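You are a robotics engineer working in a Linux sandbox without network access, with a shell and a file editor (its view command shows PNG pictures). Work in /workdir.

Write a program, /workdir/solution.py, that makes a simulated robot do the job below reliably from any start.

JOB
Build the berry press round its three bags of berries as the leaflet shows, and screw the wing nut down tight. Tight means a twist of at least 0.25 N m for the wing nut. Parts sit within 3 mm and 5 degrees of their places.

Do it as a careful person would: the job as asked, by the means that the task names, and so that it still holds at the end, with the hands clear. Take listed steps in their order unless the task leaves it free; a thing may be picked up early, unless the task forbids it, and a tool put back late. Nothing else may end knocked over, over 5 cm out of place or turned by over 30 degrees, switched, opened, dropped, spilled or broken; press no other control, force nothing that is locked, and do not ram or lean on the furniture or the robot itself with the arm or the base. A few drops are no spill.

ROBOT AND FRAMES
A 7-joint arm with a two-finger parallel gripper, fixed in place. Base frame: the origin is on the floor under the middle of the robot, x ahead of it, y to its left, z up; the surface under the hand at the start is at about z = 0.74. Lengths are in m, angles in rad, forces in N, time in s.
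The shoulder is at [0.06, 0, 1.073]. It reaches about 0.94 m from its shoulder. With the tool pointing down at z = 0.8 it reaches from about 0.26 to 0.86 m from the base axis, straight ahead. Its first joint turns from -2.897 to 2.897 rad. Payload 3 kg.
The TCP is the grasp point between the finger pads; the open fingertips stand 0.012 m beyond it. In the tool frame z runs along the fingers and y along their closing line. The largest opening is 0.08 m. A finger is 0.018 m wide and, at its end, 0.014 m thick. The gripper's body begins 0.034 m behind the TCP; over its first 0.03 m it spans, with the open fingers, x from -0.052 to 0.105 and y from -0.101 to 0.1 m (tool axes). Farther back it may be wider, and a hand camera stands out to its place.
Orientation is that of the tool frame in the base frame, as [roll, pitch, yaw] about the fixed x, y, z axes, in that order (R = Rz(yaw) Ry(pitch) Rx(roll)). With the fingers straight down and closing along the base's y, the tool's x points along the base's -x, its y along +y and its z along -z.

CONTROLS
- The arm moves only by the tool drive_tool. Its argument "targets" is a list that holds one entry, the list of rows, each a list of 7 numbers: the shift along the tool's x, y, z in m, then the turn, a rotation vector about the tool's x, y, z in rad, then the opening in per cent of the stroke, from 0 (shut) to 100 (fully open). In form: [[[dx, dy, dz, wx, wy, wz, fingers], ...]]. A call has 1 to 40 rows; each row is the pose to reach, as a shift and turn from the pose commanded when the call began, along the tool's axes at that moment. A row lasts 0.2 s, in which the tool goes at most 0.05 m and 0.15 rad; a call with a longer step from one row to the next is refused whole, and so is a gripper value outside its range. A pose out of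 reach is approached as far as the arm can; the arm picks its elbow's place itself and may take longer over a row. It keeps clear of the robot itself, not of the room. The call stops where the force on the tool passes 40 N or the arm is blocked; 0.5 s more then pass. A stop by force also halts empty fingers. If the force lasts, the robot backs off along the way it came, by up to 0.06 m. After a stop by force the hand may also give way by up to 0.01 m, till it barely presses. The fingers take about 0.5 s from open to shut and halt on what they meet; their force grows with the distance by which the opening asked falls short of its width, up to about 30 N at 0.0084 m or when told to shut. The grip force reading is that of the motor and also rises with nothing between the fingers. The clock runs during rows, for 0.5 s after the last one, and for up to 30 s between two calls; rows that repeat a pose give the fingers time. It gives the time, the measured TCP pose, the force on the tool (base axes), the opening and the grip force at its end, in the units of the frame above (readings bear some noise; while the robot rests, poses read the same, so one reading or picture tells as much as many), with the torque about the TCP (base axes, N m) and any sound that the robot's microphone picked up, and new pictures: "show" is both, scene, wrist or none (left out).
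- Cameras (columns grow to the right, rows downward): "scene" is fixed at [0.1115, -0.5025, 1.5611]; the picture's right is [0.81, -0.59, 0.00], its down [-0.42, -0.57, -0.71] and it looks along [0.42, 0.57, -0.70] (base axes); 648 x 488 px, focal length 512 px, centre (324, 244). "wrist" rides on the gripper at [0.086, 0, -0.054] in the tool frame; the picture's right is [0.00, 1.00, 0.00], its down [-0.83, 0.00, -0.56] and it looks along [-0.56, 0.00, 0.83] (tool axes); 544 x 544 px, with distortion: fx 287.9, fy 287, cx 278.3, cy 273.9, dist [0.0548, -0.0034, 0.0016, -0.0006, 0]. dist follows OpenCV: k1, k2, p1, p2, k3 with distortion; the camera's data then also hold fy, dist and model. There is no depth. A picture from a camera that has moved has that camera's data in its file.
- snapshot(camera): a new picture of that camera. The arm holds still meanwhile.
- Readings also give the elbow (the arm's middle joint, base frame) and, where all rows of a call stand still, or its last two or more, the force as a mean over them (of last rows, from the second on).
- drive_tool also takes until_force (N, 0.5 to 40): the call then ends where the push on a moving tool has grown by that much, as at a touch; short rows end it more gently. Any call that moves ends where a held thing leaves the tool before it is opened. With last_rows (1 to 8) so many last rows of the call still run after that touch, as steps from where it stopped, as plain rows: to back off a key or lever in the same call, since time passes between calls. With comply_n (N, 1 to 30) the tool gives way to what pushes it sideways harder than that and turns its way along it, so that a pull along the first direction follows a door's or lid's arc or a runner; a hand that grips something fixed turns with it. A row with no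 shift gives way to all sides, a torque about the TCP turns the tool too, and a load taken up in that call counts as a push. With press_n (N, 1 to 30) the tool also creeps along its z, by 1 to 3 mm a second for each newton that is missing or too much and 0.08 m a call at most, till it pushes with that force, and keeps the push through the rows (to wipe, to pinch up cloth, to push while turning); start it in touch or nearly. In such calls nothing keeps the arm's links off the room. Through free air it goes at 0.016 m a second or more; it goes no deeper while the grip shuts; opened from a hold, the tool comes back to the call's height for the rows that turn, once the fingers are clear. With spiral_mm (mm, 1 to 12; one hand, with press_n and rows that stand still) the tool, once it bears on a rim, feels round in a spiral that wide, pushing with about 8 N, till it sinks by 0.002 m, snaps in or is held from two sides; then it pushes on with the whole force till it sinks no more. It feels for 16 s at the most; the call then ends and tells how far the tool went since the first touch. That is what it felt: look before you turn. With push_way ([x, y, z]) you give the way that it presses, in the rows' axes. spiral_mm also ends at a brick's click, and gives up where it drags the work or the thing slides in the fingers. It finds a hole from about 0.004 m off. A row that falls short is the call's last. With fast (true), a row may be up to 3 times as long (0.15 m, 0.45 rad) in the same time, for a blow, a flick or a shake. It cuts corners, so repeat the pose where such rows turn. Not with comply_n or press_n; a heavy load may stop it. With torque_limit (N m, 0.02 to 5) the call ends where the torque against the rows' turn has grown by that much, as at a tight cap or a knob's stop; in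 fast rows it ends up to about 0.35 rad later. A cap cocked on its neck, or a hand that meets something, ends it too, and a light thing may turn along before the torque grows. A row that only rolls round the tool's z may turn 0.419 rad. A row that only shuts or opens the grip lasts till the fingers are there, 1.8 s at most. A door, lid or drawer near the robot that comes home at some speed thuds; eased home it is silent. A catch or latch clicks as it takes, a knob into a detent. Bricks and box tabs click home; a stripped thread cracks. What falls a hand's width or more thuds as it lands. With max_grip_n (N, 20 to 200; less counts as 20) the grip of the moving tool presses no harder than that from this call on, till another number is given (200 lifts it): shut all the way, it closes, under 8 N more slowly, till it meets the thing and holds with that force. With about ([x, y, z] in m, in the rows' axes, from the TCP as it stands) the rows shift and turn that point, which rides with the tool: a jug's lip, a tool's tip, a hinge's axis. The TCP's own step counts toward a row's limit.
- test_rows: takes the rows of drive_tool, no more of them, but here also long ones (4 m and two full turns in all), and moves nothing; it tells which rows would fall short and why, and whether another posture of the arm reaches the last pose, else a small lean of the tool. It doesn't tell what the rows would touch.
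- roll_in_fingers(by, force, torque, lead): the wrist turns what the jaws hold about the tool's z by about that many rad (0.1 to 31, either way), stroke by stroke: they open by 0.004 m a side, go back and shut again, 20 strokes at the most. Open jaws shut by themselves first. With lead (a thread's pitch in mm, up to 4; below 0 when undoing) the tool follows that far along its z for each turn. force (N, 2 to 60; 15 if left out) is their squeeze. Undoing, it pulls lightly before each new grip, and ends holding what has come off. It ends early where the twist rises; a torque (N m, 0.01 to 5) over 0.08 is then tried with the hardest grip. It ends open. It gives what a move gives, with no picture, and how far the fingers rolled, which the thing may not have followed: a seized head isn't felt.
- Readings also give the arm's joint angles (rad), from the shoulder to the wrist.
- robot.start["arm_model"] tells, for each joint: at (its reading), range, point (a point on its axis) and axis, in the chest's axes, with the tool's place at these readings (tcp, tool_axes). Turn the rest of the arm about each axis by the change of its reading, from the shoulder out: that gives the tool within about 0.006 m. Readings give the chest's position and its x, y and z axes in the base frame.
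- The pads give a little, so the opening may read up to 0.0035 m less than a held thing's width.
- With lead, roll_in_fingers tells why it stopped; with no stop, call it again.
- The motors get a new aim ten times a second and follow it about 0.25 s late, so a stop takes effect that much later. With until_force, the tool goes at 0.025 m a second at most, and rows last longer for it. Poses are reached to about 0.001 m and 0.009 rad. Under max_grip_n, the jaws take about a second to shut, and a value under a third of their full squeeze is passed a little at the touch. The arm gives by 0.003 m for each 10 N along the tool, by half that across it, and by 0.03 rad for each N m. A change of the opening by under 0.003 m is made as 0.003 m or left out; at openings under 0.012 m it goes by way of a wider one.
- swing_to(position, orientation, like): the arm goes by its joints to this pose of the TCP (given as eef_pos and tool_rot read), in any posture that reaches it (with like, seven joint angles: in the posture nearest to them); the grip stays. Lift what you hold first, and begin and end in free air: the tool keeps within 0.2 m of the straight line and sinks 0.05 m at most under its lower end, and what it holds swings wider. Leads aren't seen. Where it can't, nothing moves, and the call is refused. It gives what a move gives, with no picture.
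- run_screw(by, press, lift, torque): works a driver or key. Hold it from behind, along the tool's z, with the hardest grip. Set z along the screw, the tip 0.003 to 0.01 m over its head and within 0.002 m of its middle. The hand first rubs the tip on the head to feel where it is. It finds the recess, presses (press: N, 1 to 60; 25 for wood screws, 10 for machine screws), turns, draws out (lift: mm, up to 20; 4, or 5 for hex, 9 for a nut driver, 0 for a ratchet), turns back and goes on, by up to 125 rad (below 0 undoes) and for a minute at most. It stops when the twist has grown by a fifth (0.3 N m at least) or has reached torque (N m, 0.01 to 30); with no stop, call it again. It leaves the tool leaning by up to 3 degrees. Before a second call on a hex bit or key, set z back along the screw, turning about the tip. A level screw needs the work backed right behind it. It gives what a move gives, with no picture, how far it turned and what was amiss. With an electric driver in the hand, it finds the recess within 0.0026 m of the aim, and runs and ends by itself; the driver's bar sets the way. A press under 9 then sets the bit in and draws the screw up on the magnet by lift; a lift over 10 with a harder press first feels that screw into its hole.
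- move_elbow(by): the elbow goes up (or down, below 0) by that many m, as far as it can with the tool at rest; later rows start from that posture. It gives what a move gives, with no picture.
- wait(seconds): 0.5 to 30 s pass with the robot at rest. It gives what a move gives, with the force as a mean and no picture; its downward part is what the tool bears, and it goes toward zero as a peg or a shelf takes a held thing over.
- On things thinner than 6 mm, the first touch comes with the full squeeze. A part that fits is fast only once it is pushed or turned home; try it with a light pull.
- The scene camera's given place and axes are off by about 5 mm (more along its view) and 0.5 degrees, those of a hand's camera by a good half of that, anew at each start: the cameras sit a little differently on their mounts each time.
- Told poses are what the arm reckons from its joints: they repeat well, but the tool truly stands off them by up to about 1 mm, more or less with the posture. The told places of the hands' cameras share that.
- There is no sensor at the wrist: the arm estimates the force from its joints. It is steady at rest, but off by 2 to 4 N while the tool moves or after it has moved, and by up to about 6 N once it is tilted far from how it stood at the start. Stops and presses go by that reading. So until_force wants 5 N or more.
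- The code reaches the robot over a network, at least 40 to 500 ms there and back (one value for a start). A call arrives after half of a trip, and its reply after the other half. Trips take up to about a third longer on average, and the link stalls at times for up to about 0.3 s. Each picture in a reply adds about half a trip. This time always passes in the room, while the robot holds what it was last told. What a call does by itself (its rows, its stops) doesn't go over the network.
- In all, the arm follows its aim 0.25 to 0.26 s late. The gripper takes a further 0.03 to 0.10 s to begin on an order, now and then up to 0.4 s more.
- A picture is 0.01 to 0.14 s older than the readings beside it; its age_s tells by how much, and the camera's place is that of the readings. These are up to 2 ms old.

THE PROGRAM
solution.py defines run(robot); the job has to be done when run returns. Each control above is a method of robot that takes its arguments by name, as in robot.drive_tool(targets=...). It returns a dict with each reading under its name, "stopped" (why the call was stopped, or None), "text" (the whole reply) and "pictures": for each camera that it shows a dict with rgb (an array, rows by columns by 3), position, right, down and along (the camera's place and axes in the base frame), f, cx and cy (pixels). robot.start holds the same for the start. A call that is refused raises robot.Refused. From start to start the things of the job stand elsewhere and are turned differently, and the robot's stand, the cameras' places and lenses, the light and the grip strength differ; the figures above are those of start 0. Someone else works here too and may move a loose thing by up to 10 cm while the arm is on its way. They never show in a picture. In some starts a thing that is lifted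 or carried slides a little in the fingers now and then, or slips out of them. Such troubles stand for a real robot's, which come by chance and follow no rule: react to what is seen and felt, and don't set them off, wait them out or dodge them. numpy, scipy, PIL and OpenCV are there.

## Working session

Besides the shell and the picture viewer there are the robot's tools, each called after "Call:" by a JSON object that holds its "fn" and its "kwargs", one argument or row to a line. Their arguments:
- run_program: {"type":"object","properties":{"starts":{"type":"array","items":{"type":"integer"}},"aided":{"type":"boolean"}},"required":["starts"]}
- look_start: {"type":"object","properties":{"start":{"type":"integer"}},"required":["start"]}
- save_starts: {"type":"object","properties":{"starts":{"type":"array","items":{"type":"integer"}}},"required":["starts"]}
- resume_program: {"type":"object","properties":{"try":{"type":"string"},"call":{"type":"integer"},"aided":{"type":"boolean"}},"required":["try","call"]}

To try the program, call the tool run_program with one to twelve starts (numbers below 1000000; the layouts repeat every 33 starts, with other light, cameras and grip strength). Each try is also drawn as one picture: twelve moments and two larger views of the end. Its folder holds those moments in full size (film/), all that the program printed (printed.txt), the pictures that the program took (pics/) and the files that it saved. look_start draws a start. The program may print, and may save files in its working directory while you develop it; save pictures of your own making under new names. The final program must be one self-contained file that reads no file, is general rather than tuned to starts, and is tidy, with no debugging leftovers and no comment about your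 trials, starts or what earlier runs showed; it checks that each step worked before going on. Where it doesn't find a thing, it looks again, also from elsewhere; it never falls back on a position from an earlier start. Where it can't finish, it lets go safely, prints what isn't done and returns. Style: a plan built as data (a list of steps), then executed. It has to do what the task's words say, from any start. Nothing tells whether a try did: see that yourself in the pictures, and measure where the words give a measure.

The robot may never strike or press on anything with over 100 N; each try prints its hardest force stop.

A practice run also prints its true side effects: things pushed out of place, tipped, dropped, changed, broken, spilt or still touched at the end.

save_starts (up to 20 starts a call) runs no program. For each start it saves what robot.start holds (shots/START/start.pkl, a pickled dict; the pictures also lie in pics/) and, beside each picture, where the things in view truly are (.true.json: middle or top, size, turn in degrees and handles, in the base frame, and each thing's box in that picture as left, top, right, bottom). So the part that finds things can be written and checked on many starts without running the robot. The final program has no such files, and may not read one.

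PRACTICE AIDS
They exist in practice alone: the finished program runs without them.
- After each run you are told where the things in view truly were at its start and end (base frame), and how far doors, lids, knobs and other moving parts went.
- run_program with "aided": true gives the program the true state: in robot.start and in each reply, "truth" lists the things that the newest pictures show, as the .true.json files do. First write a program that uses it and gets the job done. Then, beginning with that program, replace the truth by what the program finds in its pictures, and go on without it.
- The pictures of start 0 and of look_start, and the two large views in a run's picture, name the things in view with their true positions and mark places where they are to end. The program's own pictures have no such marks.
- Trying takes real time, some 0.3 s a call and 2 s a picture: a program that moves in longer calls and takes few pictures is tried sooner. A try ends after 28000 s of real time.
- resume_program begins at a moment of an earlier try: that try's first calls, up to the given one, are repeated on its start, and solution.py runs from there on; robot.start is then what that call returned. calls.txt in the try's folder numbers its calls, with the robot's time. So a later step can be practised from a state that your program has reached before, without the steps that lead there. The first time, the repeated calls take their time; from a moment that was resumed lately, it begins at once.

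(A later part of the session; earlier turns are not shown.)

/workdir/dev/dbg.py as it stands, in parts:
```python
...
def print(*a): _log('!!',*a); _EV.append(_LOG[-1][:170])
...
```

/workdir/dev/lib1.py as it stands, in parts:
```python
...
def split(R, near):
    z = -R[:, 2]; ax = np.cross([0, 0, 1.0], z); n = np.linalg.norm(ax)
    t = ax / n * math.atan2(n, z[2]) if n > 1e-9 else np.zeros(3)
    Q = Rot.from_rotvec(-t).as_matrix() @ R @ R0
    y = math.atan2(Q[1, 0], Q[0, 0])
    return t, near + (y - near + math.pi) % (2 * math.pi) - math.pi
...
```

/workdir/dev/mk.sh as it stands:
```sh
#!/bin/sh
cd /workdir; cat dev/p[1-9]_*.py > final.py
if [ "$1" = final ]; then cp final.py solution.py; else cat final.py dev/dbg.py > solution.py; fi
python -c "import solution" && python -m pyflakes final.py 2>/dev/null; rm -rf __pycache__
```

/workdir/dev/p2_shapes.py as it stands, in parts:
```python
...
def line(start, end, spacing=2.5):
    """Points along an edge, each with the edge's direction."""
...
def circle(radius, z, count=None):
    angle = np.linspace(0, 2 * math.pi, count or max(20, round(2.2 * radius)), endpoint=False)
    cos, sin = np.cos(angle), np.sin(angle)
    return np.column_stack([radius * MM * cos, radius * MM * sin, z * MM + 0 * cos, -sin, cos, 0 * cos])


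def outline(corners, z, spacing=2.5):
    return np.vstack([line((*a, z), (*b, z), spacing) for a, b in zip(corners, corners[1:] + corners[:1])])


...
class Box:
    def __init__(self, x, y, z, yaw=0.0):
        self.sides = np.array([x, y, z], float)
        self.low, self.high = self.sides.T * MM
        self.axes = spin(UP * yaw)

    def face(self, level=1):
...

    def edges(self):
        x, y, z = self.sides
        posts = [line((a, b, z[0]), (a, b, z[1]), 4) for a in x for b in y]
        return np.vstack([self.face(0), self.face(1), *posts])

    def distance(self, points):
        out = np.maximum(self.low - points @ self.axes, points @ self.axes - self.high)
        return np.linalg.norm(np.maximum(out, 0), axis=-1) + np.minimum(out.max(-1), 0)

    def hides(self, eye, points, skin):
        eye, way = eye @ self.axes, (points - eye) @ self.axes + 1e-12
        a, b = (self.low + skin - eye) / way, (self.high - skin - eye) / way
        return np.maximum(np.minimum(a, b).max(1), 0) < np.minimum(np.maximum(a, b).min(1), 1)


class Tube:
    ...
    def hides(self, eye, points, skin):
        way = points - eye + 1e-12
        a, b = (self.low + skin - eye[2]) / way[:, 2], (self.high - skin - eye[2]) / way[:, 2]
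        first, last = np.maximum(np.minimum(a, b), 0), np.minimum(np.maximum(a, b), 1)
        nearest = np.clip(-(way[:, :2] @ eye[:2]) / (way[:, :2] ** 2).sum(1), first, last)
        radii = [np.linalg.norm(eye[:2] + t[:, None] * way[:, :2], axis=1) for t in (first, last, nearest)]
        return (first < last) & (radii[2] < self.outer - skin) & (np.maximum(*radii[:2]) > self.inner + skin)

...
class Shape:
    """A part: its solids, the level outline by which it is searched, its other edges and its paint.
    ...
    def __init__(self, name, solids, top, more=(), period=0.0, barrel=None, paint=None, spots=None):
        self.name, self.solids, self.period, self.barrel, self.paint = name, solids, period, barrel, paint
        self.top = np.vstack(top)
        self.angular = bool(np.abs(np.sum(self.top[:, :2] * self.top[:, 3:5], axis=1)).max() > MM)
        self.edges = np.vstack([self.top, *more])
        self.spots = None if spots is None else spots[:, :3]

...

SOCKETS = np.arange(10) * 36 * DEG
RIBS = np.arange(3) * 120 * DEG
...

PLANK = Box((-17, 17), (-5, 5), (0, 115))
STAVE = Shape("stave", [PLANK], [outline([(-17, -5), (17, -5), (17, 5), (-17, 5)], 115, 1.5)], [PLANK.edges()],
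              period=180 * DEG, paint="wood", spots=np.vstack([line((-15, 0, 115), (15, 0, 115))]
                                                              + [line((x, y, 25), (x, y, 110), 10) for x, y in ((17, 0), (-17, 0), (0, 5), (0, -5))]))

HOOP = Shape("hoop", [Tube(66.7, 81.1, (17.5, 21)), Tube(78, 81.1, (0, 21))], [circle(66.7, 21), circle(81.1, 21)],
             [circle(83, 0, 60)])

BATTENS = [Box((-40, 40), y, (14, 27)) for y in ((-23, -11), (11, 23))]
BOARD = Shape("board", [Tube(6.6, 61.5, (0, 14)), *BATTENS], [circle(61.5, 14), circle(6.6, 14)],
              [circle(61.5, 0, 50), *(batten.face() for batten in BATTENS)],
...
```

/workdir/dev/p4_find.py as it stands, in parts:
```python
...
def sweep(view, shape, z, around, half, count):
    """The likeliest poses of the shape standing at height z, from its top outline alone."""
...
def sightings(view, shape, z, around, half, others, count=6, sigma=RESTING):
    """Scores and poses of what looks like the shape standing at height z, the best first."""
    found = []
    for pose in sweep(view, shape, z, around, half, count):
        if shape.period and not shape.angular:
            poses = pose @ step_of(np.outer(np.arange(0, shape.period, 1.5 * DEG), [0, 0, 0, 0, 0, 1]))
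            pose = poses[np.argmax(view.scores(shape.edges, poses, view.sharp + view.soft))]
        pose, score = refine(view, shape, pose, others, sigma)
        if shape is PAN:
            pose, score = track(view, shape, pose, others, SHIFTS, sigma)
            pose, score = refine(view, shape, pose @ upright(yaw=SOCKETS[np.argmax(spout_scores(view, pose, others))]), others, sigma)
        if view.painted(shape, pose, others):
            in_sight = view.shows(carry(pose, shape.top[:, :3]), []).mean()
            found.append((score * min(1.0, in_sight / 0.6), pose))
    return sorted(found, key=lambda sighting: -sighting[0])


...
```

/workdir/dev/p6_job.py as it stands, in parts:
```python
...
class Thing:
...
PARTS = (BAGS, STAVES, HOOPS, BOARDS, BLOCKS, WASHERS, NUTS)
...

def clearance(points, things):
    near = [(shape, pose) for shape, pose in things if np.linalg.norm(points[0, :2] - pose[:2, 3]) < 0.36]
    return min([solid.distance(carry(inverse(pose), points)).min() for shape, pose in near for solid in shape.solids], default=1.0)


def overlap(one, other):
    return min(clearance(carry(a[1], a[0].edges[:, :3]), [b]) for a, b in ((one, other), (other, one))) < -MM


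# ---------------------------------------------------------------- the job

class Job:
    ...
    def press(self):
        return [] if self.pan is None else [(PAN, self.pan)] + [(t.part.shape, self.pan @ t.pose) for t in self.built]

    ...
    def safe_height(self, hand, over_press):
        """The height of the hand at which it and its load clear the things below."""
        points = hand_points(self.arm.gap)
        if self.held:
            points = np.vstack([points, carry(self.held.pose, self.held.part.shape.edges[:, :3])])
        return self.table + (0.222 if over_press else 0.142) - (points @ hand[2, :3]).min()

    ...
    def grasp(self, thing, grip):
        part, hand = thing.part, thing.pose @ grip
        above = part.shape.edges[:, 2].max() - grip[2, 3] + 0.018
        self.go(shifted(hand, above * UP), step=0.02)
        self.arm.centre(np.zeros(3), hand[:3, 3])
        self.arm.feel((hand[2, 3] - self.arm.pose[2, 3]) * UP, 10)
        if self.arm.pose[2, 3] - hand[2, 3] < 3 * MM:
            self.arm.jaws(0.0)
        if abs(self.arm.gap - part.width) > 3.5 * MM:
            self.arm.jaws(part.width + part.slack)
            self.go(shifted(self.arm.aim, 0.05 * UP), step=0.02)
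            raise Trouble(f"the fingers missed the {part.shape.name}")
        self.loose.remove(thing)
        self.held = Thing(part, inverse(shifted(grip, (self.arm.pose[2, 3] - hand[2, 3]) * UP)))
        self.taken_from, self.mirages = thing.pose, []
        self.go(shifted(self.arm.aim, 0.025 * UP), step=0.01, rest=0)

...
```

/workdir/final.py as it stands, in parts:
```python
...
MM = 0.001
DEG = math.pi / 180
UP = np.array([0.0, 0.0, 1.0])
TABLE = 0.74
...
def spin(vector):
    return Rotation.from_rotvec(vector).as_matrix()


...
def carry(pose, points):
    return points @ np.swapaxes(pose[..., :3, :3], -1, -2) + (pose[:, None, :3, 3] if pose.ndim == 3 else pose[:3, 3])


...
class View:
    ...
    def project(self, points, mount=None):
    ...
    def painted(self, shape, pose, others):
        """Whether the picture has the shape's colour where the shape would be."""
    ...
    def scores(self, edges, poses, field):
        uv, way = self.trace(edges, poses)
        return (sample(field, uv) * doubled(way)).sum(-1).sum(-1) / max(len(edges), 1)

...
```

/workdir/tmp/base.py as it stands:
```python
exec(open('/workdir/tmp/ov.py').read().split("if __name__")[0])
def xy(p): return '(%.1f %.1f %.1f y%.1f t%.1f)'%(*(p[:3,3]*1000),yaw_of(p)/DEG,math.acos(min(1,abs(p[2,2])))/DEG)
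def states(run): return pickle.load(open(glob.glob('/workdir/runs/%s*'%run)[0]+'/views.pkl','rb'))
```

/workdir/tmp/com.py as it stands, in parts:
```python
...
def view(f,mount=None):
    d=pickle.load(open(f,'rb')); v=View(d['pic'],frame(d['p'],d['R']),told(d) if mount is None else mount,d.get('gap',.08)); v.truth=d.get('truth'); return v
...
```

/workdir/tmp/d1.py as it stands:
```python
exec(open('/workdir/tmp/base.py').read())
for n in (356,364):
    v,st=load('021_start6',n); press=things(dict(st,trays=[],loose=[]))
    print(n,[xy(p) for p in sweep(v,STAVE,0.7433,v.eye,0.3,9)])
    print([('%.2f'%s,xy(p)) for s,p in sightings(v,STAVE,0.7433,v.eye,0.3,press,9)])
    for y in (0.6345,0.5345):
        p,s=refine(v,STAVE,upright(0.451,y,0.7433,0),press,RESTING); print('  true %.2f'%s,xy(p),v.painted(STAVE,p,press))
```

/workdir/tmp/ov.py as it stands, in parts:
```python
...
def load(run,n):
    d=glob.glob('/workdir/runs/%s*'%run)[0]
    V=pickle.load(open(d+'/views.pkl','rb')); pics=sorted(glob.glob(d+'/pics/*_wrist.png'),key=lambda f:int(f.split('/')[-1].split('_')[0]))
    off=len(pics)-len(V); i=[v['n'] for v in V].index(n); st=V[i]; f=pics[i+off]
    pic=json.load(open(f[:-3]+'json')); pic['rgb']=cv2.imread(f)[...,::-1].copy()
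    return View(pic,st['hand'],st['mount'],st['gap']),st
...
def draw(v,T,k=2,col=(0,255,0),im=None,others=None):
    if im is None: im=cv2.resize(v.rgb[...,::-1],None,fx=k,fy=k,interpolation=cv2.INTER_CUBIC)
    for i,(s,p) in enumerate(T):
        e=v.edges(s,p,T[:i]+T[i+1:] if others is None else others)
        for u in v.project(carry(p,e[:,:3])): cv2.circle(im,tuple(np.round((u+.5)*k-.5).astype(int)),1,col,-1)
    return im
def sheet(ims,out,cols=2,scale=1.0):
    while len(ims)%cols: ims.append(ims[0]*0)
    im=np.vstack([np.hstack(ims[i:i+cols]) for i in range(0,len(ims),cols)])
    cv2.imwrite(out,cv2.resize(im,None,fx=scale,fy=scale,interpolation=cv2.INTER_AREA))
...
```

View /workdir/tmp/m.png

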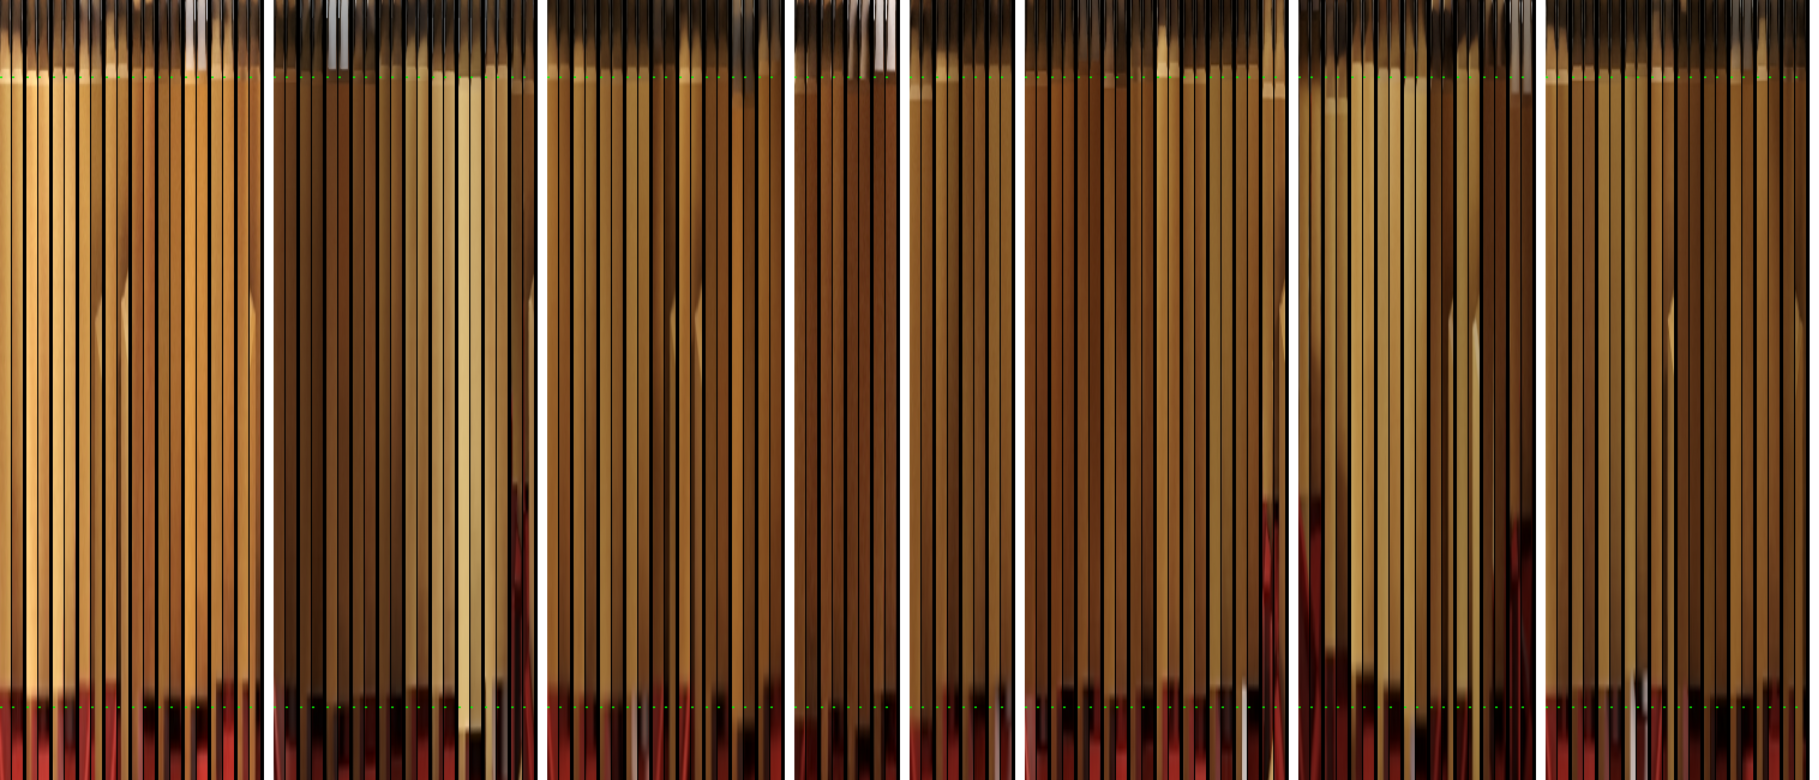

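View /workdir/tmp/m2.png

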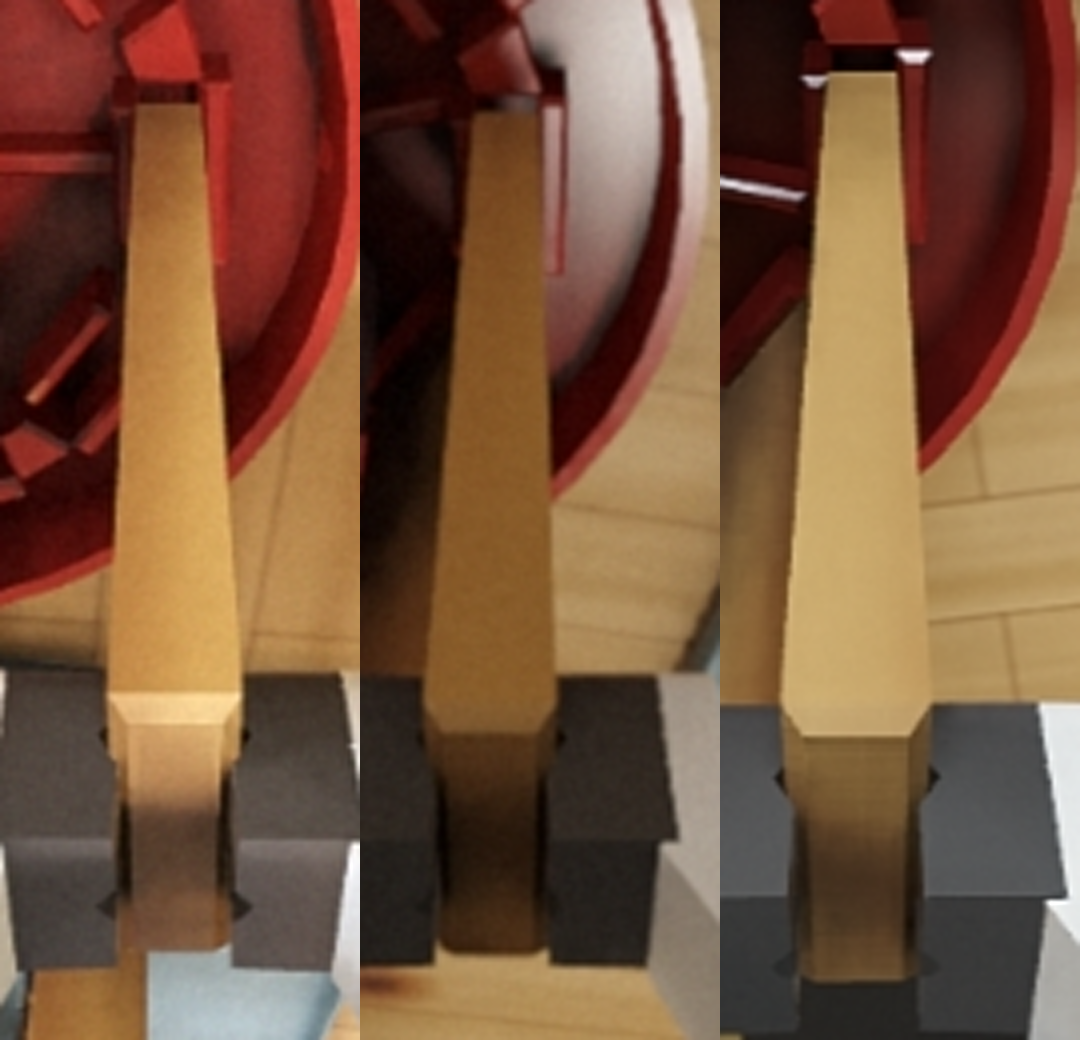

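```bash
cd /workdir && python - <<'E'
s=open('dev/p2_shapes.py').read()
old=s[s.index("PLANK = "):s.index("HOOP = ")]
new='''PLANK = Box((-17, 17), (-5, 5), (0, 115))
POSTS = [(x, y) for x in (-17, 17) for y in (-5, 5)]
STAVE = Shape("stave", [Box((-17, 17), (-5, 5), (0, 113.5)), Box((-15.5, 15.5), (-3.5, 3.5), (0, 115))],
              [outline([(-17, -5), (17, -5), (17, 5), (-17, 5)], 113.5, 2)],
              [outline([(-15.5, -3.5), (15.5, -3.5), (15.5, 3.5), (-15.5, 3.5)], 115, 3), *(line((*at, 20), (*at, 113), 4) for at in POSTS)],
              period=180 * DEG, paint="wood",
              spots=np.vstack([line((-15, 0, 115), (15, 0, 115))]
                              + [line((x, y, 25), (x, y, 110), 10) for x, y in ((17, 0), (-17, 0), (0, 5), (0, -5))]))

'''
s=s.replace(old,new)
s=s.replace('''    def edges(self):
        x, y, z = self.sides''','''    def edges(self):
        x, y, z = self.sides''')
s=s.replace('''    def distance(self, points):
        radius =''','''    def edges(self):
        return np.vstack([circle(self.outer / MM, z / MM) for z in (self.low, self.high)])

    def distance(self, points):
        radius =''')
s=s.replace('''        self.spots = None''','''        self.hull = np.vstack([solid.edges()[:, :3] for solid in solids])
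        self.spots = None''')
s=s.replace('''    def __init__(self, x, y, z, yaw=0.0):''','''    def __init__(self, x, y, z):''').replace("        self.axes = spin(UP * yaw)\n","").replace("self.low - points @ self.axes, points @ self.axes - self.high","self.low - points, points - self.high").replace("        eye, way = eye @ self.axes, (points - eye) @ self.axes + 1e-12\n","        way = points - eye + 1e-12\n")
open('dev/p2_shapes.py','w').write(s)
s=open('dev/p6_job.py').read()
s=s.replace("a[0].edges[:, :3]","a[0].hull").replace("self.held.part.shape.edges[:, :3]","self.held.part.shape.hull").replace("part.shape.edges[:, 2].max()","part.shape.hull[:, 2].max()")
open('dev/p6_job.py','w').write(s)
s=open('dev/p4_find.py').read()
old=s[s.index("    found = []\n    for pose in sweep"):s.index("        if shape.period and not")]
new='''    likely = [pose for pose in sweep(view, shape, z, around, half, 12 * count)
              if clearance(carry(pose, shape.hull[::4]), others) > -6 * MM and view.painted(shape, pose, [])]
    if shape.angular:
        likely.sort(key=lambda pose: -view.scores(view.edges(shape, pose, []), pose, view.soft + view.sharp))
    found = []
    for pose in likely[:count]:
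'''
s=s.replace(old,new)
open('dev/p4_find.py','w').write(s)
s=open('dev/p6_job.py').read()
old=s[s.index("def clearance("):s.index("# ---------------------------------------------------------------- the job")]
s=s.replace(old,'')
open('dev/p6_job.py','w').write(s)
s=open('dev/p2_shapes.py').read()
s=s.replace("SOCKETS = np.arange",old+"SOCKETS = np.arange")
open('dev/p2_shapes.py','w').write(s)
E
dev/mk.sh; cat > tmp/bench.py <<'E'
exec(open('/workdir/tmp/base.py').read())
import time
def truth(s):
    T=json.load(open('/workdir/shots/%d/pics/000_scene.true.json'%(s%33))); T=T if isinstance(T,list) else T.get('things',T)
    W=json.load(open('/workdir/shots/%d/pics/000_wrist.true.json'%(s%33))); W=W if isinstance(W,list) else W.get('things',W)
    return {(t['name'],tuple(t.get('centre',t.get('middle')))) for t in T+W}
class R:
    def __init__(s): s.start=pickle.load(open('/workdir/shots/0/start.pkl','rb'))
def job(st):
    j=Job(R()); P={p.shape.name:p for p in PARTS}; T=lambda L:[Thing(P[n],p) for n,p in L]
    j.arm.mount,j.pan,j.table,j.built=st['mount'],st['pan'],st['table'],T(st['built']); return j
if __name__=='__main__':
  for run in sys.argv[1:]:
    V=states(run); t0=time.time(); views=[load(run,st['n'])[0] for st in V[:3]]; j=job(V[3]); s=int(glob.glob('/workdir/runs/%s*'%run)[0].split('start')[1])
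    tr=[c for n,c in truth(s) if 'stave' in n]
    per=[[(sc,min(np.hypot(*(p[:2,3]-c[:2])) for c in tr),int(np.argmin([np.hypot(*(p[:2,3]-c[:2])) for c in tr]))) for sc,p in sightings(v,STAVE,TABLE+0.004,v.eye,0.3,j.press(),33)] for v in views]
    best=[max([sc for L in per for sc,d,k in L if d<0.012 and k==i],default=0) for i in range(len(tr))]
    print(run,'true',np.round(sorted(best),2),'false',np.round(sorted([sc for L in per for sc,d,k in L if d>=0.012])[::-1][:4],2),'%.1fs'%(time.time()-t0))
E
python tmp/bench.py 018 021_start1 021_start2 021_start3 021_start4 021_start5 021_start6 021_start7 021_start8; python tmp/d1.py
```

```text
018 true [0.63 0.71 0.72 0.73 0.8  0.83 0.83 0.85 0.85 0.85] false [0.67 0.61 0.61 0.61] 3.3s
021_start1 true [0.64 0.67 0.71 0.73 0.77 0.79 0.79 0.85 0.86 0.87] false [0.75 0.67 0.63 0.61] 3.2s
021_start2 true [0.58 0.6  0.63 0.63 0.69 0.72 0.74 0.79 0.82 0.83] false [0.87 0.84 0.82 0.81] 3.3s
021_start3 true [0.   0.65 0.71 0.73 0.75 0.76 0.78 0.78 0.79 0.79] false [0.91 0.87 0.63 0.62] 3.3s
021_start4 true [0.69 0.7  0.7  0.74 0.77 0.8  0.81 0.81 0.84 0.86] false [0.57 0.57 0.57 0.56] 3.3s
021_start5 true [0.66 0.69 0.75 0.76 0.76 0.78 0.82 0.83 0.83 0.85] false [0.61 0.59 0.59 0.57] 3.3s
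021_start6 true [0.59 0.6  0.62 0.64 0.68 0.72 0.73 0.75 0.76 0.76] false [0.88 0.74 0.72 0.68] 3.3s
021_start7 true [0.71 0.73 0.76 0.76 0.81 0.82 0.83 0.84 0.84 0.87] false [0.6  0.59 0.57 0.56] 3.2s
021_start8 true [0.61 0.68 0.72 0.81 0.81 0.84 0.84 0.85 0.87 0.88] false [0.68 0.68 0.67 0.64] 3.2s
356 ['(563.5 312.8 743.3 y169.0 t0.0)', '(624.8 244.1 743.3 y94.6 t0.0)', '(562.3 437.8 743.3 y0.0 t0.0)', '(562.3 475.8 743.3 y6.8 t0.0)', '(561.0 554.2 743.3 y0.0 t0.0)', '(496.1 475.8 743.3 y0.0 t0.0)', '(496.1 553.0 743.3 y0.0 t0.0)', '(497.3 437.8 743.3 y0.0 t0.0)', '(603.9 289.5 743.3 y128.4 t0.0)']
[('0.89', '(626.7 243.1 743.3 y86.4 t0.0)'), ('0.86', '(564.3 311.5 743.3 y168.1 t0.0)'), ('0.54', '(629.0 186.7 743.3 y178.7 t0.0)'), ('0.53', '(443.8 532.5 743.3 y167.6 t0.0)'), ('0.53', '(660.7 276.9 743.3 y86.6 t0.0)')]
  true 0.62 (451.0 634.1 743.3 y-0.3 t0.0) True
  true 0.67 (450.6 533.9 743.3 y0.8 t0.0) True
364 ['(466.2 451.8 743.3 y0.0 t0.0)', '(467.4 487.3 743.3 y0.0 t0.0)', '(527.5 453.0 743.3 y0.0 t0.0)', '(221.0 640.5 743.3 y87.9 t0.0)', '(491.9 385.6 743.3 y40.6 t0.0)', '(525.0 591.5 743.3 y0.0 t0.0)', '(526.3 487.3 743.3 y0.0 t0.0)', '(526.3 557.2 743.3 y0.0 t0.0)', '(488.3 343.9 743.3 y47.3 t0.0)']
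[('0.72', '(450.6 533.0 743.3 y0.7 t0.0)'), ('0.52', '(518.1 719.8 743.3 y0.3 t0.0)'), ('0.42', '(553.1 720.2 743.3 y2.2 t0.0)'), ('0.40', '(549.3 720.0 743.3 y0.7 t0.0)'), ('0.40', '(477.3 339.7 743.3 y68.2 t0.0)'), ('0.38', '(483.8 352.9 743.3 y60.6 t0.0)'), ('0.37', '(505.4 719.9 743.3 y0.4 t0.0)'), ('0.30', '(486.3 361.9 743.3 y60.4 t0.0)'), ('0.30', '(442.7 654.7 743.3 y91.7 t0.0)')]
  true 0.58 (451.3 633.2 743.3 y0.1 t0.0) True
  true 0.72 (450.6 533.0 743.3 y0.7 t0.0) True
```

```bash
cd /workdir && cat > tmp/b2.py <<'E'
exec(open('/workdir/tmp/bench.py').read().split("if __name__")[0])
ims=[]
for run in sys.argv[1:]:
    V=states(run); views=[load(run,st['n'])[0] for st in V[:3]]; j=job(V[3]); s=int(glob.glob('/workdir/runs/%s*'%run)[0].split('start')[1])
    tr=[c for n,c in truth(s) if 'stave' in n]
    for v in views:
        im=draw(v,[])
        for sc,p in sightings(v,STAVE,TABLE+0.004,v.eye,0.3,j.press(),33):
            d=min(np.hypot(*(p[:2,3]-c[:2])) for c in tr)
            if sc>0.55:
                draw(v,[(STAVE,p)],im=im,col=(0,255,0) if d<0.012 else (255,0,0))
                cv2.putText(im,'%.2f'%sc,tuple((2*v.project(carry(p,np.array([0,0,.115])))).astype(int)),0,0.7,(0,120,0) if d<0.012 else (255,0,0),2)
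        ims.append(im)
sheet(ims,'/workdir/tmp/m.png',3,0.6)
E
python tmp/b2.py 021_start2 021_start3 021_start6
```

```text
(no output)
```

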